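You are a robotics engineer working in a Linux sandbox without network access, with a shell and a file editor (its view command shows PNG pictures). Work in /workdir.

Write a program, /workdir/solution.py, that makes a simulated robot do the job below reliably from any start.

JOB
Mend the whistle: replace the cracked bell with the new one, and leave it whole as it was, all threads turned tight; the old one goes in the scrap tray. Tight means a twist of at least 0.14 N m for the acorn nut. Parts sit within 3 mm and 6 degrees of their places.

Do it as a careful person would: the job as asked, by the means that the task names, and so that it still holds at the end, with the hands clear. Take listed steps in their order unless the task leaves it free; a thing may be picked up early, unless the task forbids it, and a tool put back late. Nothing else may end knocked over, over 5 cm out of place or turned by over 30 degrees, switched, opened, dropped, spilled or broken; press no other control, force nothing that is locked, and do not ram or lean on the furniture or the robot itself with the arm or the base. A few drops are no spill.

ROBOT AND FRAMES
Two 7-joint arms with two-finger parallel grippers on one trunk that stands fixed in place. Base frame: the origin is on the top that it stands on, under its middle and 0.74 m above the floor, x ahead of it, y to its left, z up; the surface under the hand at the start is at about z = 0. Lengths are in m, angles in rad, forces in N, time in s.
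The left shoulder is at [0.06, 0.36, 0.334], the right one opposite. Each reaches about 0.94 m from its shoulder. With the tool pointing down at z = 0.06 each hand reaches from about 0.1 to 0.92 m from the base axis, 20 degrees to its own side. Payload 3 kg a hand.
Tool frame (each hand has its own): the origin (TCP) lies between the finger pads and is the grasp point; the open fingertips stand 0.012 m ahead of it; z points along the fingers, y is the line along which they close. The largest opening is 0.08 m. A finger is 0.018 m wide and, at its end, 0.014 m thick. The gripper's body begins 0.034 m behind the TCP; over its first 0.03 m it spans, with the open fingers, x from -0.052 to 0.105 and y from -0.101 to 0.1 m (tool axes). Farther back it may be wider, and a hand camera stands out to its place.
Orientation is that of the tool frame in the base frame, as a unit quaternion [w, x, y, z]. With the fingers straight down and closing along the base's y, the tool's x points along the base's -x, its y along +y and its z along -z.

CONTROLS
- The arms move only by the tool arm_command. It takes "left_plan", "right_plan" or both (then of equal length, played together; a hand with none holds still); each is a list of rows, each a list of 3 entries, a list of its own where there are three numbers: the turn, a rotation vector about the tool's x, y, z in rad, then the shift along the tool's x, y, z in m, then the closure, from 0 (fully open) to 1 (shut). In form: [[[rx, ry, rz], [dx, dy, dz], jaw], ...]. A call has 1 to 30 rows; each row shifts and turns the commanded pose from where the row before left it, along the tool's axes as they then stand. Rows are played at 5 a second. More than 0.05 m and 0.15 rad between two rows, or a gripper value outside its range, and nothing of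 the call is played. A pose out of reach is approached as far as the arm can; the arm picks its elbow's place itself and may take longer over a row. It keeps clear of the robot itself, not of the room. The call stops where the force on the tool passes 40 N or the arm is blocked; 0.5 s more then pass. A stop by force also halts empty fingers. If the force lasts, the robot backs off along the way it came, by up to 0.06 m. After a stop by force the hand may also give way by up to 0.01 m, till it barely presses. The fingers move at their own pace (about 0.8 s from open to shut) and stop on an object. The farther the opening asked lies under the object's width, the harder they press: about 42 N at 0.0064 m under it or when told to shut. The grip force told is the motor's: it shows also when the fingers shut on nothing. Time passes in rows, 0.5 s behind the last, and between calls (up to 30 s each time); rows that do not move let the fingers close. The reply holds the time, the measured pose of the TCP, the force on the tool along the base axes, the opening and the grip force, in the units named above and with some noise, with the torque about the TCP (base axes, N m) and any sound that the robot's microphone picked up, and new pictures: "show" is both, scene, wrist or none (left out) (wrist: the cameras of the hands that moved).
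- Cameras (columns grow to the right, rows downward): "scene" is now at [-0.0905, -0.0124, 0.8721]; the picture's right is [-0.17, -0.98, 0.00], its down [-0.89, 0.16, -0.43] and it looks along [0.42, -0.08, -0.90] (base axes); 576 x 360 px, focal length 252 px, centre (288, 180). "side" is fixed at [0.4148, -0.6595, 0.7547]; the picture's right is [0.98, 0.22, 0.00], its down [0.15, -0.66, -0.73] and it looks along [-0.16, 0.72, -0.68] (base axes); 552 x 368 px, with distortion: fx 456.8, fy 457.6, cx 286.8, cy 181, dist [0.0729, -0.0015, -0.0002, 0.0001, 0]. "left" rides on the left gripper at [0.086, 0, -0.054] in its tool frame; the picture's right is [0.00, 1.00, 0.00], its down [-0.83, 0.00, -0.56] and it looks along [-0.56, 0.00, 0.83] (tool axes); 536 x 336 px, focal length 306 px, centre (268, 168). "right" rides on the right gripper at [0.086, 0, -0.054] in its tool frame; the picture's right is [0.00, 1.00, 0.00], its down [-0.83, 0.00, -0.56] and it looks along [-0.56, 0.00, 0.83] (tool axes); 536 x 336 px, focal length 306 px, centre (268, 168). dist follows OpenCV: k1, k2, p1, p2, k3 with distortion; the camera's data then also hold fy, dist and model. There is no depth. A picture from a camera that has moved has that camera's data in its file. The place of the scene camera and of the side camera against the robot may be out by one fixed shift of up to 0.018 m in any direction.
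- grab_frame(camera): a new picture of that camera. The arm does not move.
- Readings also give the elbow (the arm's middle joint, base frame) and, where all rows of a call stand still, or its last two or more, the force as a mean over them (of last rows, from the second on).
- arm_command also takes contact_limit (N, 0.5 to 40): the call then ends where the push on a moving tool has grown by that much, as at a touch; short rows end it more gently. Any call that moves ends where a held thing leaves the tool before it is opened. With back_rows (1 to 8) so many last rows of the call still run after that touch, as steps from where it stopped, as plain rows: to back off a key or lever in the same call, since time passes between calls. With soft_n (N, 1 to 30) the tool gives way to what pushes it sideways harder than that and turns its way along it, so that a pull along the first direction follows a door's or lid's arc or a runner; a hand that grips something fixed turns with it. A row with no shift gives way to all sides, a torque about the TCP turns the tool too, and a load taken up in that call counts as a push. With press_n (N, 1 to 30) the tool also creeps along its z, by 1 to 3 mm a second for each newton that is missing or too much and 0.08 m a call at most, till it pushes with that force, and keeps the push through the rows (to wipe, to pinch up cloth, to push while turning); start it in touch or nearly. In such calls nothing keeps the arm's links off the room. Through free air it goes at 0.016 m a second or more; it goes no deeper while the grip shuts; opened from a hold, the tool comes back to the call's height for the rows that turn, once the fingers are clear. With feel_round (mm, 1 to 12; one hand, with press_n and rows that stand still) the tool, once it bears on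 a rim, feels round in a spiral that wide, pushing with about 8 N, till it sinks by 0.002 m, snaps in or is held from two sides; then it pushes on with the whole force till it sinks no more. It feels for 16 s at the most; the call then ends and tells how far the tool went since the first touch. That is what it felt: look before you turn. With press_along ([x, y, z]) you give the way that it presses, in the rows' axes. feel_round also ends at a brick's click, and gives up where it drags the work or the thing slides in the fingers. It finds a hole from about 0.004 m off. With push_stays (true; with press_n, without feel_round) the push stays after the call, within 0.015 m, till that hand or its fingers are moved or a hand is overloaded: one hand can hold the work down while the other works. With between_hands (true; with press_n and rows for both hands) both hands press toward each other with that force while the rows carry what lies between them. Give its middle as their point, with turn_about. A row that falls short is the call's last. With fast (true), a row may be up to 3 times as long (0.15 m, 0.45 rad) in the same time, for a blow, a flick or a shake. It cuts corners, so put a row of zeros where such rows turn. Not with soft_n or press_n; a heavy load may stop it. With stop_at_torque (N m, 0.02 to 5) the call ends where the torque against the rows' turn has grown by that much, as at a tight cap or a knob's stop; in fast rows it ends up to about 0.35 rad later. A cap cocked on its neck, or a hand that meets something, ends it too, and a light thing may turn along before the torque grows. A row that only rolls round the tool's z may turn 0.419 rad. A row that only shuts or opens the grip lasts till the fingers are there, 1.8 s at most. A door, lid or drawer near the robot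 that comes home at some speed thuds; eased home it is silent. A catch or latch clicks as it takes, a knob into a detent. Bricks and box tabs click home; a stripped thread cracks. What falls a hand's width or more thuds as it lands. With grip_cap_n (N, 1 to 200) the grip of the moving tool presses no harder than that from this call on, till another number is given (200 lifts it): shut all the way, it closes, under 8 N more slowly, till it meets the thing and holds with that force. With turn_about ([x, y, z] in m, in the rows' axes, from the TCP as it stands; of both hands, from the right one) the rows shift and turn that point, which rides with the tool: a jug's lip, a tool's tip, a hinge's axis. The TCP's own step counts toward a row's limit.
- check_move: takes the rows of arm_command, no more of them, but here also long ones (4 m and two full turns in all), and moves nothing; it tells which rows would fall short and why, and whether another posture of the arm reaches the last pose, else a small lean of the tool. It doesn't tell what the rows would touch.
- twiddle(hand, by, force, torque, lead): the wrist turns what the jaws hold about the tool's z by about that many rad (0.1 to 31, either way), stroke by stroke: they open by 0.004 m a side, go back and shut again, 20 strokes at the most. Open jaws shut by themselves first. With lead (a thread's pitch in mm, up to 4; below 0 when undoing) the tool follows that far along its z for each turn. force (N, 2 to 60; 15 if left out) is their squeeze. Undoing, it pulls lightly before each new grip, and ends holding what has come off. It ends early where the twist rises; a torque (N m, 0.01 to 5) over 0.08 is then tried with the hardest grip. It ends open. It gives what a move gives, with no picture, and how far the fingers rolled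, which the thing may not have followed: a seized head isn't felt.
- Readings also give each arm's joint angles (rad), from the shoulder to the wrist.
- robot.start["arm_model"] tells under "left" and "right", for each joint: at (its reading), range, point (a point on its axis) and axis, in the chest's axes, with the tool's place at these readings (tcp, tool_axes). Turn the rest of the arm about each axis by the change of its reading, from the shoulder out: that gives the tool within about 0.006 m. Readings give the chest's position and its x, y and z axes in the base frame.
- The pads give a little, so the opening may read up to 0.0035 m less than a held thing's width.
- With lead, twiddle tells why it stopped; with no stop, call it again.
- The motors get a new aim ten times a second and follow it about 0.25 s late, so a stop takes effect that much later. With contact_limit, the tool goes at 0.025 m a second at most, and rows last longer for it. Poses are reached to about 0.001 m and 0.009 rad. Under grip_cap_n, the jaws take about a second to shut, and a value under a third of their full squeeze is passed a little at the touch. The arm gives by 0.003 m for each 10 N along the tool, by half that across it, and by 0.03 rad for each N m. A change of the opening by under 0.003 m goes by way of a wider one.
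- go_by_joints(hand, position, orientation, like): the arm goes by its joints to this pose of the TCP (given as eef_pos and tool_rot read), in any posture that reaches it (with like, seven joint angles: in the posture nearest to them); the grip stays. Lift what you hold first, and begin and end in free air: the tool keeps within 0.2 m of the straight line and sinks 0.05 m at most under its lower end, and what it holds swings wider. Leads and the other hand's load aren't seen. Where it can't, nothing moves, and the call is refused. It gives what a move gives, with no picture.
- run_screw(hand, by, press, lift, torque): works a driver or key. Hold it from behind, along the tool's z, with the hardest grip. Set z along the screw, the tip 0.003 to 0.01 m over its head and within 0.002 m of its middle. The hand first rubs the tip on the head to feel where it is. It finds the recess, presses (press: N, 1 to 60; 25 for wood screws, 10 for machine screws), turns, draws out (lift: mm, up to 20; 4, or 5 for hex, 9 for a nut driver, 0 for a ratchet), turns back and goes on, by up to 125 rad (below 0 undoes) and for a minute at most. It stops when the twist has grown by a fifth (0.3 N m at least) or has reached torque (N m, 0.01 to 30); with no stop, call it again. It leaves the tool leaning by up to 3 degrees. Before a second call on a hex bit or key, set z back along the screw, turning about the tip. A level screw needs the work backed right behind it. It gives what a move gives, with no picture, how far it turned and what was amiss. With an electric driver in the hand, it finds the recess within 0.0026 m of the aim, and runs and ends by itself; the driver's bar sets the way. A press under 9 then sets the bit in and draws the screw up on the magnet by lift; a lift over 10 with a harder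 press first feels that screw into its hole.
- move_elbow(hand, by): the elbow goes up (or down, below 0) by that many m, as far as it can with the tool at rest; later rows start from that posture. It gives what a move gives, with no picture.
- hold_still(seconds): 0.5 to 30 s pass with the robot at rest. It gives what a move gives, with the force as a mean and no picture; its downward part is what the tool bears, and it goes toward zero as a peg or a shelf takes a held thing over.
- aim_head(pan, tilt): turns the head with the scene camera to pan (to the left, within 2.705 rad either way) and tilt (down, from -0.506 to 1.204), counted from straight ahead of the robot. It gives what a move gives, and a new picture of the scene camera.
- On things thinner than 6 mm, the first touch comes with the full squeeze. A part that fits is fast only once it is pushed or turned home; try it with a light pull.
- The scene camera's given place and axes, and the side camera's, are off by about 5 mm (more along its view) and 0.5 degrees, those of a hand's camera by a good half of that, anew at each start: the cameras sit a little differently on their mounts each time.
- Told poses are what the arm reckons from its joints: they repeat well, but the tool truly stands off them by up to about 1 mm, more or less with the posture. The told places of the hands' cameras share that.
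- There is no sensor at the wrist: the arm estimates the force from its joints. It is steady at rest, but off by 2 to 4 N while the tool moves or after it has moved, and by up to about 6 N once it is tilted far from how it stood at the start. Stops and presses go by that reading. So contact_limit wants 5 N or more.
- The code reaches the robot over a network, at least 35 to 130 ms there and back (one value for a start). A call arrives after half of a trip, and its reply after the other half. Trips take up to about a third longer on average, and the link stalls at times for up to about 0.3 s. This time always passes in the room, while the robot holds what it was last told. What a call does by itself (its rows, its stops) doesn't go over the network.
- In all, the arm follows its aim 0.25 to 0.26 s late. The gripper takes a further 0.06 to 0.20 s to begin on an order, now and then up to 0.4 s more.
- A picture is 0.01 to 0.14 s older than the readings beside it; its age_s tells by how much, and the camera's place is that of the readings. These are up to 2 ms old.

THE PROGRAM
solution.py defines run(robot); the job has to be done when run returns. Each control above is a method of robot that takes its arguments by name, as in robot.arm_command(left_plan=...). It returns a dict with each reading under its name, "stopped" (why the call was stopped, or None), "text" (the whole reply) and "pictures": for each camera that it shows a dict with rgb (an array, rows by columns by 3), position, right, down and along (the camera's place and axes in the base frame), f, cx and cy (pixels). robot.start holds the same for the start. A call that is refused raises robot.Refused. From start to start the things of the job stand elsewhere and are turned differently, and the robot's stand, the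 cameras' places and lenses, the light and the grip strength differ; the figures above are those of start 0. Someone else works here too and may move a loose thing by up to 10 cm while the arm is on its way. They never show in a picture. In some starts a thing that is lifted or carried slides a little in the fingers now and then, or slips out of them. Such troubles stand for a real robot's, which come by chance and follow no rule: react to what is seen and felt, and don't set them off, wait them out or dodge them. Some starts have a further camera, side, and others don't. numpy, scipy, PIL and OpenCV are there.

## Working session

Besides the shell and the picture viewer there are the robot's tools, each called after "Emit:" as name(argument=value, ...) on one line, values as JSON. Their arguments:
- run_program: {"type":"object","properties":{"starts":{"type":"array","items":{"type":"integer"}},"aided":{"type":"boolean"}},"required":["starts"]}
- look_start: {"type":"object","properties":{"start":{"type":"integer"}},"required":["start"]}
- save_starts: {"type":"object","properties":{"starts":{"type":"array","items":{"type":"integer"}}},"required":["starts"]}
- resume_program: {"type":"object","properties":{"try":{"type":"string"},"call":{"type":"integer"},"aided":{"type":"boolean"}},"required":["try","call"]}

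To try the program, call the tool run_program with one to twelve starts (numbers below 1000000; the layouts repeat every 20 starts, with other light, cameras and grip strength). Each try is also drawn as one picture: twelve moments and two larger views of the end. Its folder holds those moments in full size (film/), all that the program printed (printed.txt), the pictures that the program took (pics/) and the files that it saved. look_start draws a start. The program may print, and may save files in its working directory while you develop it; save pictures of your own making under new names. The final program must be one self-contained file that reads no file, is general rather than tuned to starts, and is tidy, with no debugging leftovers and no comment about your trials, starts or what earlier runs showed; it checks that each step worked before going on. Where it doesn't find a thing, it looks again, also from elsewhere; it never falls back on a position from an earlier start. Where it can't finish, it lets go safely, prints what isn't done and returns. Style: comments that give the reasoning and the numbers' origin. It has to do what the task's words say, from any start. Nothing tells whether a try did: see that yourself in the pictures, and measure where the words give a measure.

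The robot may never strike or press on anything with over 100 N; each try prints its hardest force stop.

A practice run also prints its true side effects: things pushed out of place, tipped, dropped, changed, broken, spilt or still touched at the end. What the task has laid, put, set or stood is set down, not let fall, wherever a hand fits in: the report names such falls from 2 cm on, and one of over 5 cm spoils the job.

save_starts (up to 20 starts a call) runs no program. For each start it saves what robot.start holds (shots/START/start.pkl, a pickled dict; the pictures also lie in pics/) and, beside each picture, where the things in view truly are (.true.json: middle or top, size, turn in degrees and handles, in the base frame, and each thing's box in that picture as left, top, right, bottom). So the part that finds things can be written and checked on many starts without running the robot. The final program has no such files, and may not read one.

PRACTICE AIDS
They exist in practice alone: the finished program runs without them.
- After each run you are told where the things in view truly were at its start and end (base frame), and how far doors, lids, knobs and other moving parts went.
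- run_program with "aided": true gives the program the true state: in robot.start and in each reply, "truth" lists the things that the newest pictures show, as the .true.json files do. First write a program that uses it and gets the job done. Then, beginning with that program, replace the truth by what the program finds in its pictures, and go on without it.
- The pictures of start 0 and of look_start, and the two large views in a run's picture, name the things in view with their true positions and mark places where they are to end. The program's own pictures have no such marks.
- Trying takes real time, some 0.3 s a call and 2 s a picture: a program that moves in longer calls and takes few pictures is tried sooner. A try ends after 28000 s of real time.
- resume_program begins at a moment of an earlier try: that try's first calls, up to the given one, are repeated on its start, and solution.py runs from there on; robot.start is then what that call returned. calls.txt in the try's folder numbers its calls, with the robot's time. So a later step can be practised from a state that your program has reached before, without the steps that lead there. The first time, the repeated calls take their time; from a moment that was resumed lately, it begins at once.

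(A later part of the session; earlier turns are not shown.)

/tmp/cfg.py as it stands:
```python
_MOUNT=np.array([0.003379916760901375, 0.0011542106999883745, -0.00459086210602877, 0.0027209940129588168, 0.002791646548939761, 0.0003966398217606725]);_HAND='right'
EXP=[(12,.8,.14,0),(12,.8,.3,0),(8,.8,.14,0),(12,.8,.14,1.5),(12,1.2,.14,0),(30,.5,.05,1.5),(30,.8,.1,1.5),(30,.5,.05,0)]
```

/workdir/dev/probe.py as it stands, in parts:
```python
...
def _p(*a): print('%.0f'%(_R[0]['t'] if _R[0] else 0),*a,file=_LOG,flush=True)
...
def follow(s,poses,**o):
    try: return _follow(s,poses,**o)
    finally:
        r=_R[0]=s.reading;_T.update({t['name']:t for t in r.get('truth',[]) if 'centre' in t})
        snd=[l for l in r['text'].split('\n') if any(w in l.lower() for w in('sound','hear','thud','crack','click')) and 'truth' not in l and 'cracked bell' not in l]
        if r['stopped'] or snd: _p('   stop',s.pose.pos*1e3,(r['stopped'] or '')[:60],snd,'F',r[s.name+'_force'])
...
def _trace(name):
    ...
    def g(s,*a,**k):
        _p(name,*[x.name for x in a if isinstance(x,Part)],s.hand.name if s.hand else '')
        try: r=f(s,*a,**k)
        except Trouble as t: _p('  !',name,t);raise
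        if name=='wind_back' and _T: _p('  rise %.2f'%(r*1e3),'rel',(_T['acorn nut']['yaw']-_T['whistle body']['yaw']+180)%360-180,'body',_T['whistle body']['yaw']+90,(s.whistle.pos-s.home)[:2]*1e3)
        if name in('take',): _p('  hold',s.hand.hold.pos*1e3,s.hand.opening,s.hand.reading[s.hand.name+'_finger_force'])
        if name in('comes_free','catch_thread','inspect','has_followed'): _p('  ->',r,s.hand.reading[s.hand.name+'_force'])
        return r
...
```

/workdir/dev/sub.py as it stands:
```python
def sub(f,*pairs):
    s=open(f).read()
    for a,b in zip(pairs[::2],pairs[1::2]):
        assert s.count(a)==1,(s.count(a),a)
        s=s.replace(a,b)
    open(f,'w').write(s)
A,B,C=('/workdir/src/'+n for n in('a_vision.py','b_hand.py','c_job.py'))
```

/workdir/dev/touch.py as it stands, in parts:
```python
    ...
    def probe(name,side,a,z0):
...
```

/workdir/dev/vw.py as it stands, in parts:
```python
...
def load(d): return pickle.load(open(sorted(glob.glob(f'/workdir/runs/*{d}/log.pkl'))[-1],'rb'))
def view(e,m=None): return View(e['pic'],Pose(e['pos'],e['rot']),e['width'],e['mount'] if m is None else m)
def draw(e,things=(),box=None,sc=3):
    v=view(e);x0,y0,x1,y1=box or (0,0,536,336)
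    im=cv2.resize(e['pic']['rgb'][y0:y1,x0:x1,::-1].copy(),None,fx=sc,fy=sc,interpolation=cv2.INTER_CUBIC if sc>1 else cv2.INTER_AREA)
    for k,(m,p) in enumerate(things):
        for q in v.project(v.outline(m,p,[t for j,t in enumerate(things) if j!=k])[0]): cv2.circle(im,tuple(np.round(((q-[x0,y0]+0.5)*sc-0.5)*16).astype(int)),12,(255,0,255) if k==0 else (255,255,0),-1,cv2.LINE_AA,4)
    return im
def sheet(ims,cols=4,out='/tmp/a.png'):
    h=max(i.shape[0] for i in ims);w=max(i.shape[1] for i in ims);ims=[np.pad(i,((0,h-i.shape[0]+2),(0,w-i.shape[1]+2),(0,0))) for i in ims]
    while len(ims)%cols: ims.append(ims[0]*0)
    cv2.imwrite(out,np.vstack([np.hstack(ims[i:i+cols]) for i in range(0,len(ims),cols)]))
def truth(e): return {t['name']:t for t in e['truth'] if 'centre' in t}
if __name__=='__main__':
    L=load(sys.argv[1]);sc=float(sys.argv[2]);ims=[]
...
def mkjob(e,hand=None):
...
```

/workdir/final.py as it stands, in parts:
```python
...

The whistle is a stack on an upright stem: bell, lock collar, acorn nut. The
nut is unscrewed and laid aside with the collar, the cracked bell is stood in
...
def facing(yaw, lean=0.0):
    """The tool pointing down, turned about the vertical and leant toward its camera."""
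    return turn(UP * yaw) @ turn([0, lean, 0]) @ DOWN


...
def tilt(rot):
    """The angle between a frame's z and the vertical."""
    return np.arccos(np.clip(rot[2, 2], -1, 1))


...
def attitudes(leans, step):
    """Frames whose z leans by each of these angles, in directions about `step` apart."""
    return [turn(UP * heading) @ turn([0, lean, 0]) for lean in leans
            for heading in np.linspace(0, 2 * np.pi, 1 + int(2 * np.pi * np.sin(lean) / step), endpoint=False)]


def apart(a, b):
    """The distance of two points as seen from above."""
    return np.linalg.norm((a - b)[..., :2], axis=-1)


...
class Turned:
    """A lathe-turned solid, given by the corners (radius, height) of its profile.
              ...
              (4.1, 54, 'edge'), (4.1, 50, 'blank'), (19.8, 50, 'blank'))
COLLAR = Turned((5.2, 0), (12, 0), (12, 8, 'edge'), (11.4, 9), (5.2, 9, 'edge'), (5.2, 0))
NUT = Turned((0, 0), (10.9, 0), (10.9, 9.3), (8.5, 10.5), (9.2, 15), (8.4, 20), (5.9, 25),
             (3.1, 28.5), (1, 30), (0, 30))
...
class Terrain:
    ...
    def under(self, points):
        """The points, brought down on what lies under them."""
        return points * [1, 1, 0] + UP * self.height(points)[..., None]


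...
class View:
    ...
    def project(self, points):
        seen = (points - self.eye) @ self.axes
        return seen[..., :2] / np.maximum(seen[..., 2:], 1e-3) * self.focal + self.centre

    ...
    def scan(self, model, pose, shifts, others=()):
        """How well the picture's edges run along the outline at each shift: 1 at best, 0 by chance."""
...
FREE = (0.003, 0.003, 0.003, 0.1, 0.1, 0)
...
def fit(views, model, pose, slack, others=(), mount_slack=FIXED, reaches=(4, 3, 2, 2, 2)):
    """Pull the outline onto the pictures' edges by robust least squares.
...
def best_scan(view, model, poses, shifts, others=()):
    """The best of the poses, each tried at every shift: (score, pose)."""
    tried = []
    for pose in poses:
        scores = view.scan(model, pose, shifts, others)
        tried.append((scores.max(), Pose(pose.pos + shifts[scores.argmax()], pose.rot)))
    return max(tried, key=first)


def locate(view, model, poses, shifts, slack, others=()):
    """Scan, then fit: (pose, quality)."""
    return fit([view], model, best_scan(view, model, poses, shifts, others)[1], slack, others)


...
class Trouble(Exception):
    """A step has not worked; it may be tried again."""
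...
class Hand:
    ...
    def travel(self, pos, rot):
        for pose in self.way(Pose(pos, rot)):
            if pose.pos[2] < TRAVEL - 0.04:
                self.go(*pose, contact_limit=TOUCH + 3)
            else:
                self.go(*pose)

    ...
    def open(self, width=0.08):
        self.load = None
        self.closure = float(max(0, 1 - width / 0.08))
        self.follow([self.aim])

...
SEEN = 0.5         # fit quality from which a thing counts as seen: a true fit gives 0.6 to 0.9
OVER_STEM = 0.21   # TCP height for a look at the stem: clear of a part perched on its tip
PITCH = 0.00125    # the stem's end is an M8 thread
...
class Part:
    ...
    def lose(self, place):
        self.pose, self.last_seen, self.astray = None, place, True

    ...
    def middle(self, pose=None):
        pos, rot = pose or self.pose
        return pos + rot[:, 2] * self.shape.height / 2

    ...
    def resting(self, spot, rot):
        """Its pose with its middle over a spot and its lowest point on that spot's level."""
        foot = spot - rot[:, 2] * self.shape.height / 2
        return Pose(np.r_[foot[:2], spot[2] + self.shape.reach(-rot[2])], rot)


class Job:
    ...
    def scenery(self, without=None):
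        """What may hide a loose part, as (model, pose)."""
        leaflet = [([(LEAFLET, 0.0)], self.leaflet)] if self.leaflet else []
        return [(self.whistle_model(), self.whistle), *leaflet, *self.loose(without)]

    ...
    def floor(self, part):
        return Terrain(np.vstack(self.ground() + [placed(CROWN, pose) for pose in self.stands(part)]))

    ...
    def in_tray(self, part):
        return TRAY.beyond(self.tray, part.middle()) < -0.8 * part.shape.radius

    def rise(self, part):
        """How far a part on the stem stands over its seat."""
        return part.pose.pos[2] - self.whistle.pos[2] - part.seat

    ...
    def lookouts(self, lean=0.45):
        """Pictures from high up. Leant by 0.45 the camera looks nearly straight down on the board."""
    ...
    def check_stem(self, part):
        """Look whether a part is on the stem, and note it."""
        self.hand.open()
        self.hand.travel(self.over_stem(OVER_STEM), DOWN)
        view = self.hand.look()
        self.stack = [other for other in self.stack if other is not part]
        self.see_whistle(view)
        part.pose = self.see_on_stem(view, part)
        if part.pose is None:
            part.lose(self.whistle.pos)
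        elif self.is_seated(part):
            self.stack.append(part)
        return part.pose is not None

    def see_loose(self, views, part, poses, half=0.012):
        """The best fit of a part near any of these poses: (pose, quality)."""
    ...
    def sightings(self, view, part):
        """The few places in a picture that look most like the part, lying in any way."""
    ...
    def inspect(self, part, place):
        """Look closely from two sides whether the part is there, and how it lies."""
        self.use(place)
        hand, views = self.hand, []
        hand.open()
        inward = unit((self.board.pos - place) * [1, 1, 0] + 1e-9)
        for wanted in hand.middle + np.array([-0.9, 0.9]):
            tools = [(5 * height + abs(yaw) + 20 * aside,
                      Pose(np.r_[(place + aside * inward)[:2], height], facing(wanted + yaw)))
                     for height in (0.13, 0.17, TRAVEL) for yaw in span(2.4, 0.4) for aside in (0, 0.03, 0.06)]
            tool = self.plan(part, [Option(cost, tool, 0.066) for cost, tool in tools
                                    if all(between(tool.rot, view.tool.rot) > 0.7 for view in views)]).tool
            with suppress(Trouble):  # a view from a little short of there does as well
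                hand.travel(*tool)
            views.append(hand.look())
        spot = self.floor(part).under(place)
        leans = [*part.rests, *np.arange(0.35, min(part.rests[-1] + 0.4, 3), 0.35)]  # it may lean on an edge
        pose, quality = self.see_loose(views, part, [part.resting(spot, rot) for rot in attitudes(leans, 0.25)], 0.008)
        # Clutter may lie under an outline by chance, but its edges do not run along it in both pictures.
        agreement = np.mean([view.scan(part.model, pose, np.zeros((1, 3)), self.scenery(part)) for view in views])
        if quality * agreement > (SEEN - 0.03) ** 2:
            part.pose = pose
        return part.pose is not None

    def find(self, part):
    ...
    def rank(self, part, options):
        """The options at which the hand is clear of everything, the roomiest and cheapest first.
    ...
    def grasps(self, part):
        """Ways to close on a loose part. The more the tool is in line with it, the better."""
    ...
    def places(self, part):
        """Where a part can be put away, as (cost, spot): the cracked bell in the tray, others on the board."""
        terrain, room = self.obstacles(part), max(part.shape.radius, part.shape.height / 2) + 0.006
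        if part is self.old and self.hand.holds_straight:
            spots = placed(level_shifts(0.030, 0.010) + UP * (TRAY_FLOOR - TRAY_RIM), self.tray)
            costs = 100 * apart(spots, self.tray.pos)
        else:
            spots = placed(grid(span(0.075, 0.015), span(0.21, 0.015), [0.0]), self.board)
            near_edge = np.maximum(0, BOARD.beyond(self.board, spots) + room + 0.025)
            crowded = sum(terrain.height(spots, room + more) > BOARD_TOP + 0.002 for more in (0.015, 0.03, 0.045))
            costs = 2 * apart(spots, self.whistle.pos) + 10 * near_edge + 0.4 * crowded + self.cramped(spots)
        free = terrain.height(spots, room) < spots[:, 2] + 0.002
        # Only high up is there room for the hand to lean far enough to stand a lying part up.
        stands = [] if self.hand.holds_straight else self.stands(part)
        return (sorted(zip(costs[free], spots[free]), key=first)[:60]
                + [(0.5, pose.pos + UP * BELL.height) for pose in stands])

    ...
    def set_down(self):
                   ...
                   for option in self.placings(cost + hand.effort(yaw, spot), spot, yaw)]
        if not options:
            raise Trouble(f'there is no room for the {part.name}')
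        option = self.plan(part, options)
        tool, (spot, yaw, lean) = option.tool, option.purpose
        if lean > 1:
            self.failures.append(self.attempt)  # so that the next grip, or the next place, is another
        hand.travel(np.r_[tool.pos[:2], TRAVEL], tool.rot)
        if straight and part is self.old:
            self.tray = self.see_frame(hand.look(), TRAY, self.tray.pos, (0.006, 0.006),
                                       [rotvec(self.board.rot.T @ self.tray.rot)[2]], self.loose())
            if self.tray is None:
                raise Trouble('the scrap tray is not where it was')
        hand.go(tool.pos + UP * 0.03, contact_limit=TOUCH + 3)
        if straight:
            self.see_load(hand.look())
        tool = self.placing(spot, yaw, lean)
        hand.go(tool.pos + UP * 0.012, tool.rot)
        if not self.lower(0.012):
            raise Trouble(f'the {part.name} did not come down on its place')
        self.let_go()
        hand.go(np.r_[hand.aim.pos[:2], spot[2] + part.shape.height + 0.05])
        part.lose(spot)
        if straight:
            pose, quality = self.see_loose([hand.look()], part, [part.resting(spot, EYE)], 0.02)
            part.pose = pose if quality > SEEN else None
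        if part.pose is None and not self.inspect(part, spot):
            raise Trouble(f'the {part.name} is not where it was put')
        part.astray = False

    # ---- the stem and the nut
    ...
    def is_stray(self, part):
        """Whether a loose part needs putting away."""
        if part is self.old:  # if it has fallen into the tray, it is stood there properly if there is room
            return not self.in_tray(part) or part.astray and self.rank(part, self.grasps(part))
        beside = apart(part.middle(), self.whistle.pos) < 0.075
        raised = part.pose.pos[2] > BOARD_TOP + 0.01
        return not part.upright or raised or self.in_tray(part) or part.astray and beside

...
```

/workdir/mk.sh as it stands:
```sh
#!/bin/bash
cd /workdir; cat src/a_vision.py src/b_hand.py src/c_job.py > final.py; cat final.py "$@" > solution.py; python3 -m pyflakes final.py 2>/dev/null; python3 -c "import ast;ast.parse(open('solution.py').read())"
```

```bash
cd /workdir && python3 - <<'EOF'
import re,sys
sys.path.insert(0,'dev')
from vw import *
L=load('058_start173')
last=None
for k,e in enumerate(L):
    t=truth(e).get('lock collar')
    if t and (last is None or np.linalg.norm(np.array(t['centre'])-last)>0.003): print(k,e['tag'],t['centre'],t['tilt']);last=np.array(t['centre'])
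EOF
grep "lock collar q" runs/058_start173/dbg.txt | awk '$1>684' | python3 -c "
import sys,re,numpy as np
for l in sys.stdin:
    m=re.search(r'err \[(.*?)\]',l)
    if m and np.linalg.norm(np.array(m[1].split(),float))<15: print(l.strip()[:140])
" | head -60
```

```text
0 lookouts [0.21, 0.07, 0.147] 0
45 set_down [0.273, 0.147, 0.043] 0
46 has_followed [0.273, 0.146, 0.014] 0
67 measured_grip [0.227, 0.227, 0.014] 0
74 calibrate [0.228, 0.224, 0.021] 90
207 has_followed [0.26, 0.143, 0.021] 90
212 has_followed [0.244, 0.16, 0.021] 90
278 has_followed [0.269, 0.173, 0.014] 0
284 thread_on [0.208, 0.069, 0.176] 0
285 has_followed [0.21, 0.069, 0.148] 0
737    fit #78 sightings lock collar q 0.72 [227.7 223.6  20.6] err [-0.3 -0.4 -0.4] tilt 90/90
810    fit #82 inspect lock collar q 0.51 [227.8 225.   22. ] err [-0.2  1.   1. ] tilt 91/90
841    fit #85 sightings lock collar q 0.72 [227.5 224.3  20.8] err [-0.5  0.3 -0.2] tilt 92/90
878    fit #88 sightings lock collar q 0.73 [226.9 226.2  20.8] err [-1.1  2.2 -0.2] tilt 90/90
952    fit #92 sightings lock collar q 0.64 [227.8 223.9  20.4] err [-0.2 -0.1 -0.6] tilt 90/90
960    fit #93 sightings lock collar q 0.50 [226.7 225.1  13.5] err [-1.3  1.1 -7.5] tilt 0/90
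976    fit #94 sightings lock collar q 0.51 [226.1 217.   13.5] err [-1.9 -7.  -7.5] tilt 0/90
1174    fit #103 sightings lock collar q 0.65 [226.2 222.3  21. ] err [-1.8 -1.7  0. ] tilt 90/90
1258    fit #107 inspect lock collar q 0.51 [227.9 225.   22.1] err [-0.1  1.   1.1] tilt 91/90
1288    fit #110 sightings lock collar q 0.66 [233.5 226.5  20.9] err [ 5.5  2.5 -0.1] tilt 92/90
1346    fit #113 sightings lock collar q 0.71 [229.9 213.5  21.7] err [  1.9 -10.5   0.7] tilt 90/90
1346    fit #113 sightings lock collar q 0.54 [229.2 231.7  13.5] err [ 1.2  7.7 -7.5] tilt 0/90
1492    fit #121 sightings lock collar q 0.67 [227.7 223.3  20.6] err [-0.3 -0.7 -0.4] tilt 90/90
1541    fit #123 inspect lock collar q 0.51 [227.8 225.2  21.9] err [-0.2  1.2  0.9] tilt 91/90
1619    fit #128 sightings lock collar q 0.64 [228.2 222.4  21.1] err [ 0.2 -1.6  0.1] tilt 89/90
1674    fit #131 sightings lock collar q 0.71 [226.6 226.   20.6] err [-1.4  2.  -0.4] tilt 90/90
1706    fit #133 sightings lock collar q 0.56 [228.3 225.3  20.7] err [ 0.3  1.3 -0.3] tilt 90/90
1714    fit #134 sightings lock collar q 0.50 [227.1 228.   13.5] err [-0.9  4.  -7.5] tilt 0/90
1776    fit #137 sightings lock collar q 0.64 [227.1 222.   20.5] err [-0.9 -2.  -0.5] tilt 90/90
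1994    fit #148 sightings lock collar q 0.52 [225.5 225.6  13.5] err [-2.5  1.6 -7.5] tilt 0/90
2080    fit #152 inspect lock collar q 0.52 [227.9 224.9  21.9] err [-0.1  0.9  0.9] tilt 91/90
2086    fit #153 sightings lock collar q 0.68 [233.3 226.5  20.9] err [ 5.3  2.5 -0.1] tilt 92/90
2149    fit #156 sightings lock collar q 0.60 [226.7 222.3  20.9] err [-1.3 -1.7 -0.1] tilt 90/90
2220    fit #160 sightings lock collar q 0.57 [226.4 224.9  20.6] err [-1.6  0.9 -0.4] tilt 89/90
2270    fit #163 sightings lock collar q 0.66 [227.3 217.6  20.6] err [-0.7 -6.4 -0.4] tilt 90/90
2286    fit #164 sightings lock collar q 0.69 [227.4 221.9  20.5] err [-0.6 -2.1 -0.5] tilt 90/90
2430    fit #172 sightings lock collar q 0.67 [226.7 223.1  20.4] err [-1.3 -0.9 -0.6] tilt 90/90
2514    fit #176 inspect lock collar q 0.55 [227.8 225.2  21.9] err [-0.2  1.2  0.9] tilt 91/90
2570    fit #179 sightings lock collar q 0.60 [228.2 222.3  21.1] err [ 0.2 -1.7  0.1] tilt 89/90
2652    fit #184 sightings lock collar q 0.66 [226.5 226.1  20.7] err [-1.5  2.1 -0.3] tilt 90/90
2728    fit #187 sightings lock collar q 0.50 [223.5 228.5  13.5] err [-4.5  4.5 -7.5] tilt 0/90
2784    fit #190 sightings lock collar q 0.52 [226.4 224.7  13.5] err [-1.6  0.7 -7.5] tilt 0/90
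2822    fit #193 sightings lock collar q 0.56 [226.2 221.4  20.5] err [-1.8 -2.6 -0.5] tilt 90/90
2978    fit #202 sightings lock collar q 0.71 [227.6 222.9  20.9] err [-0.4 -1.1 -0.1] tilt 90/90
3028    fit #204 inspect lock collar q 0.53 [228.4 223.6  22.5] err [ 0.4 -0.4  1.5] tilt 99/90
3046    fit #205 measured_grip lock collar q 0.61 [227.7 225.2  21.8] err [-0.3  1.2  0.8] tilt 91/90
3050    fit #206 measured_grip lock collar q 0.71 [227.7 225.5  21. ] err [-0.3  1.5  0. ] tilt 91/90
3077    fit #207 has_followed lock collar q 0.72 [260.  145.   20.6] err [ 0.   2.  -0.4] tilt 92/90
3129    fit #209 inspect lock collar q 0.60 [260.  143.5  21.1] err [0.  0.5 0.1] tilt 94/90
3145    fit #210 measured_grip lock collar q 0.53 [260.5 142.5  20.3] err [ 0.5 -0.5 -0.7] tilt 92/90
3149    fit #211 measured_grip lock collar q 0.61 [260.6 142.7  20.8] err [ 0.6 -0.3 -0.2] tilt 90/90
3178    fit #212 has_followed lock collar q 0.79 [244.3 160.6  20.8] err [ 0.3  0.6 -0.2] tilt 91/90
3205    fit #214 inspect lock collar q 0.49 [244.3 160.   20.4] err [ 0.3 -0.  -0.6] tilt 91/90
3216    fit #215 sightings lock collar q 0.42 [245.2 157.3  20.9] err [ 1.2 -2.7 -0.1] tilt 89/90
3299    fit #218 sightings lock collar q 0.62 [245.9 155.6  21. ] err [ 1.9 -4.4  0. ] tilt 90/90
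3427    fit #225 sightings lock collar q 0.55 [243.8 159.9  20.5] err [-0.2 -0.1 -0.5] tilt 89/90
3520    fit #229 sightings lock collar q 0.57 [245.8 158.5  21.1] err [ 1.8 -1.5  0.1] tilt 89/90
3555    fit #232 sightings lock collar q 0.61 [244.7 158.3  20.6] err [ 0.7 -1.7 -0.4] tilt 90/90
3575    fit #233 sightings lock collar q 0.62 [243.1 158.3  21.1] err [-0.9 -1.7  0.1] tilt 90/90
3619    fit #235 inspect lock collar q 0.58 [244.3 160.6  21.7] err [0.3 0.6 0.7] tilt 90/90
3640    fit #236 measured_grip lock collar q 0.65 [244.3 160.8  21.1] err [0.3 0.8 0.1] tilt 90/90
3644    fit #237 measured_grip lock collar q 0.62 [244.5 160.9  21.3] err [0.5 0.9 0.3] tilt 93/90
3692    fit #238 sightings lock collar q 0.53 [250.  163.2  20.8] err [ 6.   4.2 -0.2] tilt 90/90
3756    fit #241 sightings lock collar q 0.78 [243.6 160.4  20.8] err [-0.4  1.4 -0.2] tilt 92/90
3829    fit #245 inspect lock collar q 0.52 [242.7 158.1  21.2] err [-1.3 -0.9  0.2] tilt 101/90
3857    fit #248 sightings lock collar q 0.58 [240.2 157.6  20.9] err [-3.8 -1.4 -0.1] tilt 90/90
3930    fit #252 sightings lock collar q 0.70 [243.4 160.6  20.8] err [-0.6  1.6 -0.2] tilt 92/90
3983    fit #255 sightings lock collar q 0.46 [245.7 154.7  20.6] err [ 1.7 -4.3 -0.4] tilt 90/90
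4000    fit #256 sightings lock collar q 0.65 [242.2 158.   20.9] err [-1.8 -1.  -0.1] tilt 90/90
4157    fit #265 sightings lock collar q 0.44 [246.2 155.7  20.9] err [ 2.2 -3.3 -0.1] tilt 90/90
```

```bash
cd /workdir && cat dev/ins2.py | head -40; python3 - <<'EOF'
import sys
sys.path.insert(0,'dev')
from vw import *
L=load('058_start173');ims=[]
for k in (82,204,214,245):
    j=mkjob(L[k]);part=j.collar;t=truth(L[k])['lock collar'];place=np.array(t['centre'])
    views=[view(L[k-1]),view(L[k])]
    spot=j.floor(part).under(place)
    leans = [*part.rests, *np.arange(0.35, min(part.rests[-1] + 0.4, 3), 0.35)]
    pose,q=j.see_loose(views,part,[part.resting(spot, rot) for rot in attitudes(leans, 0.25)], 0.008)
    print(k,q,[v.scan(part.model,pose,np.zeros((1,3)),j.scenery(part)) for v in views],[fit([v],part.model,pose,FREE)[1] for v in views],pose.rot[:,2])
    for e,v in zip((L[k-1],L[k]),views):
        px=v.project(part.middle(pose)).astype(int);box=(max(px[0]-35,0),max(px[1]-35,0),px[0]+35,min(px[1]+35,336))
        ims+= [draw(e,[(part.model,pose)],box,5),draw(e,[],box,5)]
sheet(ims,4)
EOF
```

```text
import sys;sys.path.insert(0,'/workdir/dev')
from vw import *
import re,multiprocessing as mp,collections
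cv2.setNumThreads(1)
def go(f):
    L=None;out=[]
    for l in open(f):
        m=re.search(r'fit #(\d+) (measured_grip|set_down|look_over) (.*?) q ([\d.]+) \[(.*?)\] err \[(.*?)\]',l)
        if not m: continue
        err=np.linalg.norm([float(x) for x in m[6].split()]);q=float(m[4]);c=np.array([float(x) for x in m[5].split()])/1e3
        L=L or pickle.load(open(f.replace('dbg.txt','log.pkl'),'rb'));k=int(m[1]);e=L[k]
        if 'state' not in e: continue
        try: j=mkjob(e)
        except Exception as x: continue
        part=next(p for p in j.parts if p.name==m[3]);vs=[view(e)]
        p0=part.pose or part.resting(j.floor(part).under(c),EYE)
        if not tilt(p0.rot)<.1 and L[k-1]['tag']=='measured_grip': vs=[view(L[k-1])]+vs
        p,q2=j.see_loose(vs,part,[p0])
        s=np.mean([v.scan(part.model,p,np.zeros((1,3)),j.scenery(part))[0] for v in vs])
        out.append((m[2],m[3],bool(err<8),round((q2+s)/2,2),round(q2,2),round(s,2),f.split('/')[-2],k))
    return out
with mp.Pool(2) as p: R=sum(p.map(go,sorted(glob.glob('/workdir/runs/0[34]*/dbg.txt')),1),[])
D=collections.defaultdict(list)
for r in sorted(R): D[r[:3]].append(r[3:])
for k,v in D.items(): print(k,len(v),*[' '.join(map(str,x))+' |' for x in (v[:3] if k[2] else v[-3:])])
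82 0.5160253591712008 [array([0.29]), array([0.5])] [0.4592076042810312, 0.6349950071859669] [-0.35  0.94 -0.02]
204 0.5403521249972043 [array([0.36]), array([0.55])] [0.5522490425161946, 0.5487122088670731] [-0.25  0.95 -0.16]
214 0.48336279515721153 [array([0.31]), array([0.47])] [0.4305752931280179, 0.5912261075937926] [ 0.72  0.67 -0.2 ]
245 0.5060546268210855 [array([0.3]), array([0.49])] [0.5236681695725467, 0.5472348825853379] [ 0.71  0.68 -0.2 ]
```

View /tmp/a.png

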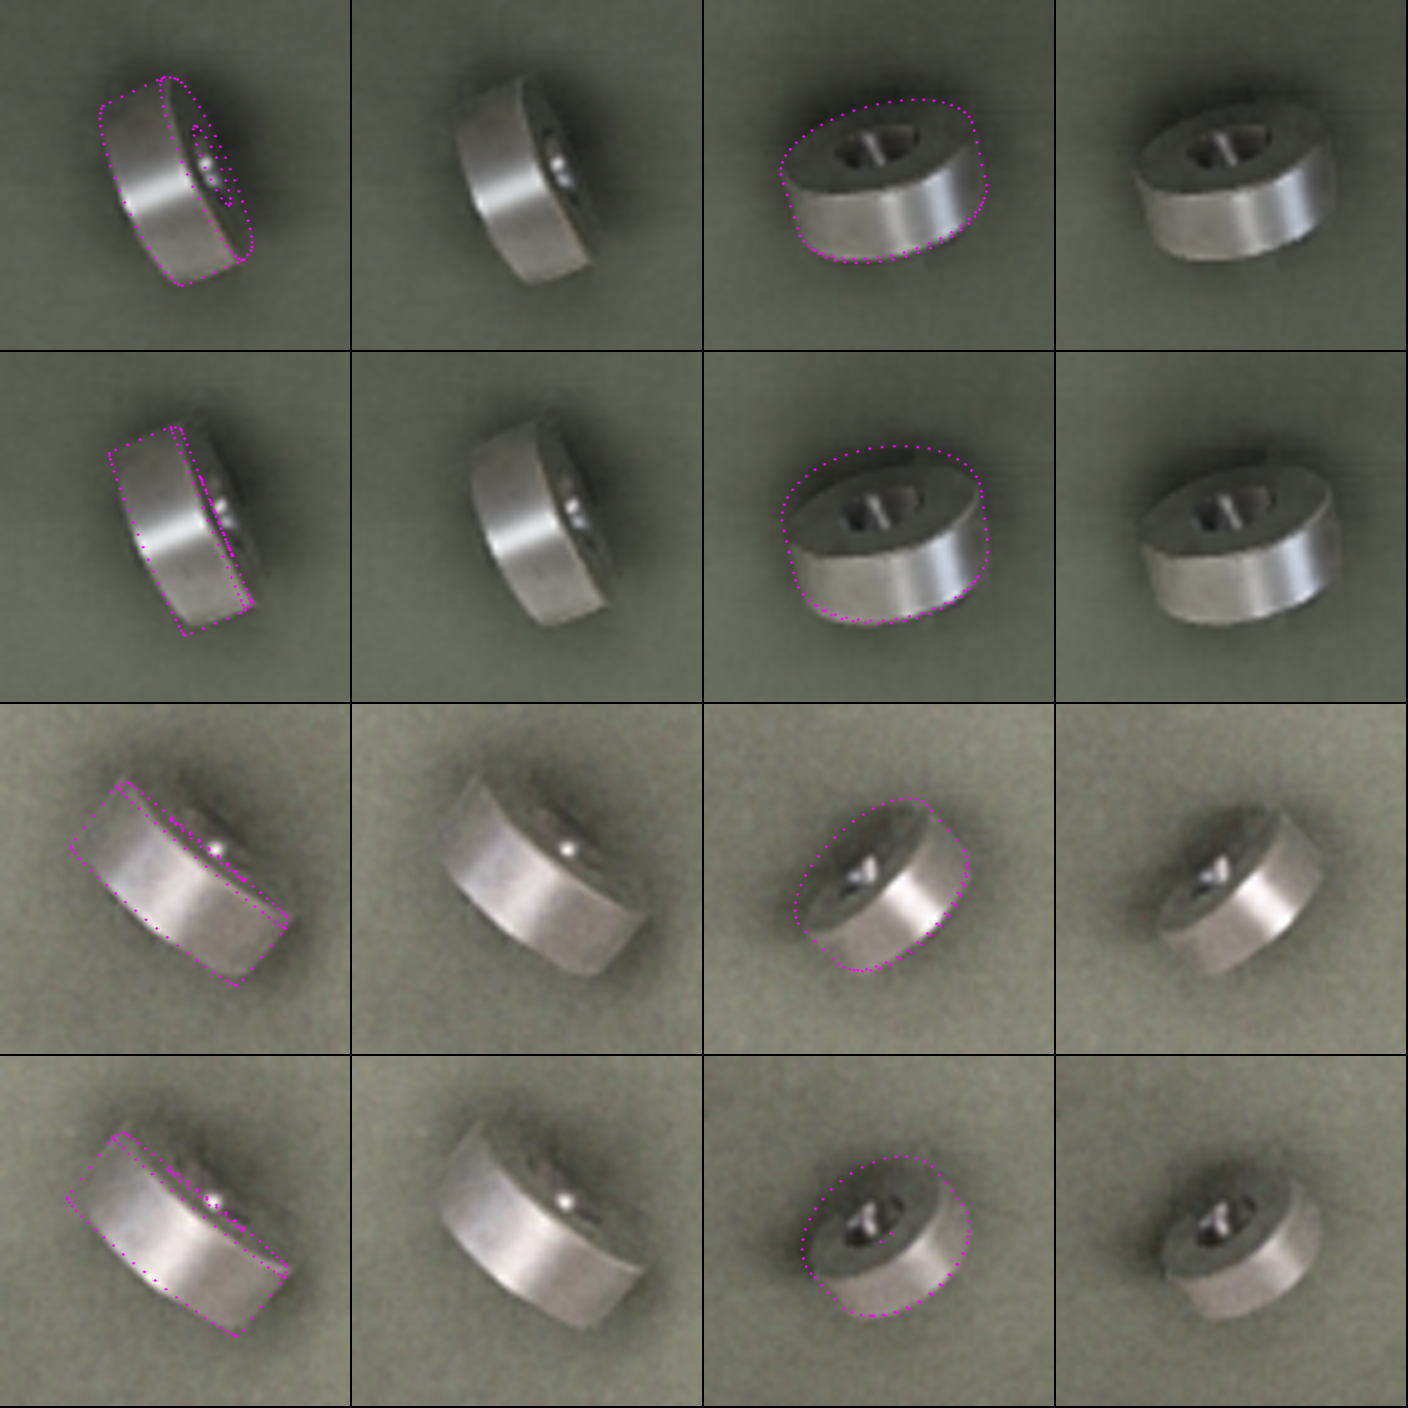

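```bash
cd /workdir && cat > dev/ins3.py <<'EOF'
import sys;sys.path.insert(0,'/workdir/dev')
from vw import *
import final,re,multiprocessing as mp,collections
cv2.setNumThreads(1)
VAR={'lock collar':[COLLAR,
  Turned((5.2, 0), (12, 0,'edge'), (12, 8, 'edge'), (11.4, 9), (5.2, 9, 'edge'), (5.2, 0)),
  Turned((5.2, 4.5),(5.2,0,'edge'), (12, 0,'edge'), (12, 8, 'edge'), (11.4, 9), (5.2, 9, 'edge'), (5.2, 4.5))],
 'acorn nut':[NUT,
  Turned((0, 0), (10.9, 0,'edge'), (10.9, 9.3), (8.5, 10.5), (9.2, 15), (8.4, 20), (5.9, 25),(3.1, 28.5), (1, 30), (0, 30))]}
def cases(f):
    out=[];seen=set()
    for l in open(f):
        m=re.search(r'fit #(\d+) inspect (lock collar|acorn nut) q ([\d.]+) \[(.*?)\] err \[(.*?)\] tilt (\d+)/(\d+)',l)
        if not m: continue
        err=np.linalg.norm([float(x) for x in m[5].split()]);c=np.array([float(x) for x in m[4].split()])/1e3
        key=(m[2],*np.round(c/.004).astype(int))
        if key in seen or err>8 and float(m[3])<0.36: continue
        seen.add(key);out.append((f,int(m[1]),m[2],c,err,int(m[7])))
    return out
_c={}
def go(c):
    f,k,name,place,err,tl=c
    if f not in _c: _c.clear();_c[f]=pickle.load(open(f.replace('dbg.txt','log.pkl'),'rb'))
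    L=_c[f];e=L[k]
    try: j=mkjob(e)
    except Exception: return None
    part=next(p for p in j.parts if p.name==name);views=[view(L[k-1]),view(e)];spot=j.floor(part).under(place);r=[]
    leans = [*part.rests, *np.arange(0.35, min(part.rests[-1] + 0.4, 3), 0.35)]
    for s in VAR[name]:
        part.shape,part.model=s,[(s,0.0)]
        pose,q=j.see_loose(views,part,[part.resting(spot, rot) for rot in attitudes(leans, 0.25)], 0.008)
        a=np.mean([v.scan(part.model,pose,np.zeros((1,3)),j.scenery(part)) for v in views])
        r.append((np.sqrt(max(q*a,0)),np.degrees(tilt(pose.rot))))
    return name,bool(err<8),f.split('/')[-2]+'#%d'%k,tl,r
if __name__=='__main__':
    import os
    C=sum((cases(f) for f in sorted(glob.glob('/workdir/runs/0[345]*/dbg.txt')) if os.path.exists(f.replace('dbg.txt','log.pkl'))),[]);print(len(C),flush=True)
    with mp.Pool(2) as p: R=[r for r in p.map(go,C,4) if r]
    pickle.dump(R,open('/tmp/ins3.pkl','wb'))
    for name in VAR:
      for true in (True,False):
        X=sorted((r for r in R if r[0]==name and r[1]==true),key=lambda r:(min if true else max)(x[0] for x in r[4]),reverse=not true)
        print(name,true,len(X),np.mean([[x[0] for x in r[4]] for r in X],0))
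        for r in X[:14 if true else 8]: print('  ',r[2],r[3],*['%.2f/%.0f'%x for x in r[4]])
EOF
time python3 dev/ins3.py
```

```text
208
lock collar True 24 [0.71 0.71 0.69]
   058_start173#214 90 0.43/101 0.42/99 0.39/99
   058_start173#123 90 0.43/91 0.42/91 0.43/91
   058_start173#82 90 0.45/91 0.43/89 0.42/89
   058_start173#209 90 0.53/94 0.50/91 0.51/91
   058_start173#275 90 0.54/89 0.55/89 0.52/90
   048_start133#75 180 0.65/0 0.65/0 0.69/8
   048_start135#76 0 0.70/0 0.70/0 0.68/0
   048_start138#212 0 0.73/0 0.73/0 0.71/0
   053_start155#49 0 0.72/0 0.72/0 0.71/0
   053_start163#45 0 0.74/0 0.74/0 0.72/0
   048_start136#57 0 0.76/0 0.76/0 0.73/0
   048_start136#51 0 0.77/0 0.77/0 0.73/0
   044_start110#67 0 0.77/0 0.77/0 0.74/0
   044_start112#48 0 0.79/0 0.79/0 0.76/0
lock collar False 91 [0.2  0.17 0.15]
   058_start173#146 90 0.41/101 0.36/101 0.28/93
   048_start131#147 90 0.41/100 0.34/90 0.32/90
   058_start173#136 90 0.40/89 0.37/92 0.33/91
   058_start173#150 90 0.39/90 0.36/89 0.31/84
   048_start131#368 90 0.39/90 0.23/104 0.32/76
   058_start173#195 90 0.39/98 0.32/0 0.27/61
   048_start133#92 180 0.39/100 0.34/100 0.29/100
   044_start110#127 0 0.38/102 0.34/100 0.30/100
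acorn nut True 67 [0.79 0.76]
   042_start12#53 0 0.53/0 0.53/0
   037_start1#70 0 0.56/0 0.56/0
   041_start7#81 0 0.56/0 0.56/0
   041_start12#49 0 0.59/0 0.59/0
   041_start1#53 0 0.61/0 0.61/0
   037_start4#67 0 0.62/0 0.62/0
   039_start4#60 0 0.62/0 0.62/0
   041_start7#84 0 0.63/0 0.63/0
   039_start7#124 0 0.65/0 0.65/0
   042_start9#56 0 0.66/0 0.66/0
   044_start110#240 0 0.66/0 0.66/0
   042_start12#56 0 0.69/0 0.69/0
   039_start12#55 0 0.69/0 0.69/0
   044_start110#201 0 0.71/0 0.71/0
acorn nut False 26 [0.3  0.29]
   039_start1#191 104 0.41/100 0.41/100
   041_start12#152 0 0.40/105 0.40/105
   041_start12#75 0 0.39/101 0.38/21
   039_start1#120 104 0.36/83 0.36/83
   041_start12#81 0 0.34/37 0.34/37
   039_start1#140 104 0.34/61 0.34/78
   039_start1#66 104 0.33/82 0.33/82
   041_start12#134 0 0.33/39 0.33/39
real	4m34.436s
user	8m59.609s
sys	0m3.452s
```

```bash
cd /workdir && cat > /tmp/p.py <<'EOF'
import sys;sys.path.insert(0,'dev')
from sub import *
sub(A,"COLLAR = Turned((5.2, 0), (12, 0), (12, 8, 'edge')","COLLAR = Turned((5.2, 0), (12, 0, 'edge'), (12, 8, 'edge')")
sub(C,'''        """Look closely from two sides whether the part is there, and how it lies."""''',
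'''        """Look closely from two sides whether the part is there, and how it lies: (quality, pose)."""''',
'''        if quality * agreement > (SEEN - 0.03) ** 2:
            part.pose = pose
        return part.pose is not None
''','''        return np.sqrt(quality * max(agreement, 0)), pose
''',
'''        tried = []
        for view in self.lookouts():
            for place in self.sightings(view, part):
                if all(apart(place, other) > 0.015 for other in tried):
                    tried.append(place)
                    with suppress(NoWay):
                        if self.inspect(part, place):
                            return
        part.last_seen = self.whistle.pos
        raise Trouble(f'the {part.name} was not found')
''','''        tried, faint = [], []
        for view in self.lookouts():
            for place in self.sightings(view, part):
                if all(apart(place, other) > 0.015 for other in tried):
                    tried.append(place)
                    with suppress(NoWay):
                        quality, part.pose = self.inspect(part, place)
                        if quality > SEEN:
                            return
                        if quality > FAINT and self.rank(part, self.grasps(part)):
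                            faint.append((quality, part.pose))
                        part.pose = None
        if not faint:
            part.last_seen = self.whistle.pos
            raise Trouble(f'the {part.name} was not found')
        part.pose = max(faint, key=first)[1]
''',
'''        if part.pose is None and not self.inspect(part, spot):
            raise Trouble(f'the {part.name} is not where it was put')
        part.astray = False
''','''        if part.pose is None:
            quality, pose = self.inspect(part, spot)
            if quality < FAINT:
                raise Trouble(f'the {part.name} is not where it was put')
            part.pose = pose
        part.astray = False
''',
"""OVER_STEM = 0.21 ""","""FAINT = 0.39       # the least for a part whose faces mirror the board, if nothing fits better
OVER_STEM = 0.21 """)
sub('dev/probe.py',"""        if name in('comes_free','catch_thread','inspect','has_followed')""","""        if name=='inspect': _p('  -> %.2f'%r[0])
        if name in('comes_free','catch_thread','has_followed')""")
EOF
python3 /tmp/p.py; ./mk.sh dev/probe.py; grep -n "find lock\|^68[0-9]\|^69[0-9]" runs/058_start173/dbg.txt | head; awk '$2>=680 && $2<=700' runs/058_start173/calls.txt | head -5; cat dev/x.py; awk '$1>=3040' runs/058_start173/dbg.txt | grep "plan\| ! \|hold\|put_" | grep -v "inspect" | cut -c1-150 | head -50
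```

```text
158:355 find lock collar right
267:614 find lock collar right
289:680    fit #73 see_resting_load lock collar q 0.67 [227.4 228.   13.5] err [ 0.4 -0.  -0.5] tilt 0/0
290:680   hold [-0.3  0.3 12.2] 0.0233 19.2
291:682 thread_on lock collar right
292:684    stop [227.5 226.4 245.2] stopped in row 7 (right hand): the held thing left the tool; ['heard: thud'] F [-0.5, -1.4, -1.4]
293:684   ! go travel right [227.5 226.4 245.2] to [227.7 228.  245.5] [0.52, 0.391, 0.84, 1.936, -0.353, 0.96, 1.117] t: 683.9
294:684   ! thread_on the lock collar slipped out of the fingers
295:684   ! put_on the lock collar slipped out of the fingers
296:684 recover right
445 681.5 s arm_command
446 683.9 s arm_command
447 685.0 s arm_command
448 688.7 s hold_still
449 689.5 s arm_command

# ---- drop test: lets chosen parts fall once, tilted, somewhere on their way
import os
_DROP=dict(names=DROP_NAMES,tilt=DROP_TILT)
_rng=[None];_done=set()
def _drop(s,goal):
    h=s.hand;part=h.load
    if _rng[0] is None: _rng[0]=np.random.default_rng(int(abs(s.robot.start['left_eef_pos'][0]+s.robot.start['right_eef_pos'][1])*1e5))
    r=_rng[0]
    if part.name in _done or not any(n in part.name for n in _DROP['names']) or not h.holds_straight: return
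    _done.add(part.name)
    a=h.aim.pos;k=r.uniform(0,1);p=a+(goal-a)*k
    lean=_DROP['tilt']*r.uniform(.7,1)
    h.travel(np.r_[p[:2],TRAVEL],facing(r.uniform(-1,1)+h.middle/2,lean))
    h.closure=0.0;part=h.load;h.load=None;h.follow([h.aim]);part.lose(h.pose.pos);_p('  ! test drop',part.name,(h.pose.pos-s.whistle.pos)*1e3,'%.2f'%lean)
    raise Trouble('test drop of the '+part.name)
_sd=Job.set_down
def set_down(s):
    part=s.hand.load;_drop(s,s.tray.pos if part is s.old else s.places(part)[0][1]);return _sd(s)
Job.set_down=set_down
_to=Job.thread_on
def thread_on(s,part): _drop(s,s.whistle.pos);return _to(s,part)
Job.thread_on=thread_on
3054   hold [ 3.5 -0.   4.2] 0.023 19.4
3056   plan set_down cost 7.6 [259.6 145.8  24.1] yaw 92 lean 16 1.57 1
3129 put_away lock collar left
3129   plan pick_loose cost 4.9 [260. 143.  22.] yaw -87 lean 0  0
3153   hold [ 4.8 -0.   1.4] 0.023 19.6
3154   plan set_down cost 9.3 [244.8 160.9  22.4] yaw 46 lean 1 1.57 1
3205   ! set_down the lock collar is not where it was put
3205   ! put_away the lock collar is not where it was put
3619 put_away lock collar right
3619   plan pick_loose cost 3.8 [244.6 161.   24.8] yaw 44 lean 46  0
3648   hold [0.9 0.  5.8] 0.0232 19.6
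3650   ! go pick_loose right [244.9 160.9  54.6] to [244.9 161.3  54.8] [-1.393, -1.143, 2.271, 1.415, 0.874, 1.836, -0.086] t: 3650.1
3650   ! pick_loose the lock collar slipped out of the fingers
3650   ! put_away the lock collar slipped out of the fingers
4130   ! find the lock collar was not found
4359 put_away lock collar right
4359   plan pick_loose cost 4.8 [244.1 160.2  24.8] yaw 43 lean 46  0
4388   hold [-0.2  0.   5.9] 0.0232 19.0
4390   plan set_down cost 3.3 [271.4 174.5  23.4] yaw 23 lean -10 0.50 0
4465 put_on lock collar left
4465   plan pick_loose cost 1.4 [269.2 172.9  22. ] yaw -57 lean 0  0
4490   hold [ 0.3  0.5 12.8] 0.0229 18.3
4513 put_on acorn nut left
4513   plan pick_loose cost 0.3 [125.7  54.8  22.2] yaw -23 lean 0  0
4532   ! go pick_loose left [124.8  54.   48.6] to [124.9  54.7  23.2] [-1.03, -0.195, 2.627, 2.896, 0.857, 0.119, 0.358] t: 4532.4
4532   ! pick_loose the left hand stopped 25 mm short of its aim
4532   ! put_on the left hand stopped 25 mm short of its aim
4542 put_on acorn nut left
4542   plan pick_loose cost 1.3 [124.9  54.7  22.2] yaw -23 lean 0  0
4563   hold [-0.6  0.2 13.1] 0.0214 19.6
```

```bash
cd /workdir && cat > /tmp/p.py <<'EOF'
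import sys;sys.path.insert(0,'dev')
from sub import *
sub(C,'''    def rise(self, part):
''','''    def goes_in_tray(self, part):
        """True of the cracked bell, unless it would be in the way of a good part that has fallen in there."""
        return part is self.old and not any(good.pose and self.in_tray(good) for good in self.mended)

    def rise(self, part):
''',
"        if part is self.old and self.hand.holds_straight:\n","        if self.goes_in_tray(part) and self.hand.holds_straight:\n",
"        if straight and part is self.old:\n","        if straight and self.goes_in_tray(part):\n",
"        if part is self.old:  # if it has fallen into the tray, it is stood there properly if there is room\n",
"        if self.goes_in_tray(part):  # if it has fallen in, it is stood there properly if there is room\n")
EOF
python3 /tmp/p.py; cat > dev/z.py <<'EOF'

# ---- drop test: lets a part fall into the tray once, beside the cracked bell
_done=set()
_to=Job.thread_on
def thread_on(s,part):
    h=s.hand;r=np.random.default_rng(int(abs(s.robot.start['left_eef_pos'][0]+s.robot.start['right_eef_pos'][1])*1e5))
    if part.name==DROP_PARTS[r.integers(len(DROP_PARTS))] and not _done:
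        _done.add(1);a=r.uniform(0,6.28);p=s.old.pose.pos+np.array([np.cos(a),np.sin(a),0])*(0.025+part.shape.radius)
        h.travel(np.r_[p[:2],0.16],facing(h.middle/2))
        h.closure=0.0;h.load=None;h.follow([h.aim]);part.lose(h.pose.pos);_p('  ! test drop',part.name,(h.pose.pos-s.tray.pos)*1e3)
        raise Trouble('test drop of the '+part.name)
    return _to(s,part)
Job.thread_on=thread_on
EOF
echo "DROP_PARTS=['acorn nut','lock collar']" > /tmp/cfg.py; ./mk.sh dev/probe.py /tmp/cfg.py dev/z.py
```

```text
(no output)
```

Emit:
run_program(starts=[180,181,183,185], aided=true)

```text
start 180: the program ran to its end; ended at 1124 s after 835 calls; force stops 0; side effects: none; picture: runs/059_start180/film.png
truly, at the start (base frame, m): new bell middle [0.321, 0.167, 0.036], turned 61.0 degrees; lock collar middle [0.36, 0.02, 0.147], turned -90.0 degrees; acorn nut middle [0.36, 0.02, 0.167], turned -90.0 degrees; cracked bell middle [0.36, 0.02, 0.116], turned -90.0 degrees; scrap tray top [0.35, -0.13, 0.013], turned 90.0 degrees; leaflet middle [0.584, -0.082, 0.133], turned -88.0 degrees; scrap tray middle [0.35, -0.13, 0.023], turned -90.0 degrees; whistle body middle [0.36, 0.019, 0.085], turned -90.0 degrees
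truly, at the end (base frame, m): new bell middle [0.361, 0.019, 0.116], turned 35.0 degrees; lock collar middle [0.361, 0.019, 0.147], turned -72.0 degrees; acorn nut middle [0.36, 0.019, 0.167], turned 19.0 degrees; cracked bell middle [0.357, -0.139, 0.04], turned -67.0 degrees; scrap tray top [0.352, -0.13, 0.013], turned 90.0 degrees
Trouble: test drop of the lock collar.
The whistle is mended.

start 181: the program ran to its end; ended at 860 s after 547 calls; force stops 0; side effects: none; picture: runs/059_start181/film.png
truly, at the start (base frame, m): new bell middle [0.323, 0.314, 0.036], turned 28.0 degrees; lock collar middle [0.36, 0.12, 0.147], turned -90.0 degrees; acorn nut middle [0.36, 0.12, 0.167], turned -90.0 degrees; cracked bell middle [0.36, 0.12, 0.116], turned -90.0 degrees; scrap tray top [0.35, -0.03, 0.013], turned 90.0 degrees; leaflet middle [0.587, 0.097, 0.133], turned -94.0 degrees; scrap tray middle [0.35, -0.03, 0.023], turned -90.0 degrees; whistle body middle [0.36, 0.119, 0.085], turned -90.0 degrees; whistle board middle [0.35, 0.12, 0.005], turned -90.0 degrees
truly, at the end (base frame, m): new bell middle [0.41, 0.21, 0.036], turned 28.0 degrees; lock collar middle [0.377, -0.008, 0.018], turned -159.0 degrees; acorn nut middle [0.41, 0.27, 0.024], turned -129.0 degrees; cracked bell middle [0.335, 0.239, 0.036], turned -112.0 degrees; scrap tray top [0.35, -0.03, 0.013], turned 90.0 degrees
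Trouble: test drop of the lock collar.
Trouble: the right hand has no way to handle the lock collar there.
Trouble: the left hand has no way to handle the lock collar there.
Trouble: the left hand has no way to handle the lock collar there.
Trouble: the right hand has no way to handle the lock collar there.
Trouble: the right hand has no way to handle the lock collar there.
Trouble: the left hand has no way to handle the lock collar there.
Trouble: the right hand has no way to handle the lock collar there.
Trouble: the left hand has no way to handle the lock collar there.
Trouble: the right hand has no way to handle the lock collar there.
Not done: the cracked bell is not in the scrap tray; the new bell is not fitted; the lock collar is not fitted; the acorn nut is not fitted; the acorn nut is not tightened.

start 183: the program ran to its end; ended at 1101 s after 781 calls; force stops 0; side effects: none; picture: runs/059_start183/film.png
truly, at the start (base frame, m): new bell middle [0.184, 0.168, 0.036], turned 73.0 degrees; lock collar middle [0.26, 0.07, 0.147], turned -90.0 degrees; acorn nut middle [0.26, 0.07, 0.167], turned -90.0 degrees; cracked bell middle [0.26, 0.07, 0.116], turned -90.0 degrees; scrap tray top [0.25, -0.08, 0.013], turned 90.0 degrees; leaflet middle [0.477, 0.027, 0.133], turned -93.0 degrees
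truly, at the end (base frame, m): new bell middle [0.259, 0.07, 0.116], turned 59.0 degrees; lock collar middle [0.259, 0.07, 0.147], turned -71.0 degrees; acorn nut middle [0.259, 0.07, 0.167], turned -38.0 degrees; cracked bell middle [0.25, -0.08, 0.04], turned -77.0 degrees
Trouble: test drop of the acorn nut.
The whistle is mended.

start 185: the program ran to its end; ended at 2238 s after 1097 calls; force stops 0; side effects: none; picture: runs/059_start185/film.png
truly, at the start (base frame, m): new bell middle [0.349, 0.24, 0.036], turned 144.0 degrees; lock collar middle [0.36, 0.02, 0.147], turned -90.0 degrees; acorn nut middle [0.36, 0.02, 0.167], turned -90.0 degrees; cracked bell middle [0.36, 0.02, 0.116], turned -90.0 degrees; scrap tray top [0.35, -0.13, 0.013], turned 90.0 degrees; leaflet middle [0.585, 0.053, 0.133], turned -95.0 degrees
truly, at the end (base frame, m): new bell middle [0.36, 0.02, 0.116], turned 121.0 degrees; lock collar middle [0.36, 0.02, 0.148], turned -88.0 degrees; acorn nut middle [0.317, -0.136, 0.028], turned -122.0 degrees; cracked bell middle [0.352, -0.132, 0.04], turned -67.0 degrees; scrap tray top [0.35, -0.13, 0.013], turned 90.0 degrees
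Trouble: test drop of the acorn nut.
Trouble: the acorn nut is not where it was.
Trouble: the acorn nut is not where it was.
Trouble: the acorn nut is not where it was.
Trouble: the acorn nut was not found.
Trouble: the acorn nut is not where it was.
Trouble: the acorn nut is not where it was.
Trouble: the acorn nut is not where it was.
Trouble: the acorn nut is not where it was.
Trouble: the acorn nut was not found.
Trouble: the acorn nut is not where it was.
Trouble: the acorn nut is not where it was.
Trouble: the acorn nut is not where it was.
Trouble: the acorn nut is not where it was.
Trouble: the acorn nut was not found.
Trouble: the acorn nut is not where it was.
Trouble: the acorn nut is not where it was.
Trouble: the acorn nut is not where it was.
Trouble: the acorn nut is not where it was.
Trouble: the acorn nut is not where it was.
Trouble: the acorn nut is not where it was.
Not done: the acorn nut is not fitted; the acorn nut is not tightened.
```

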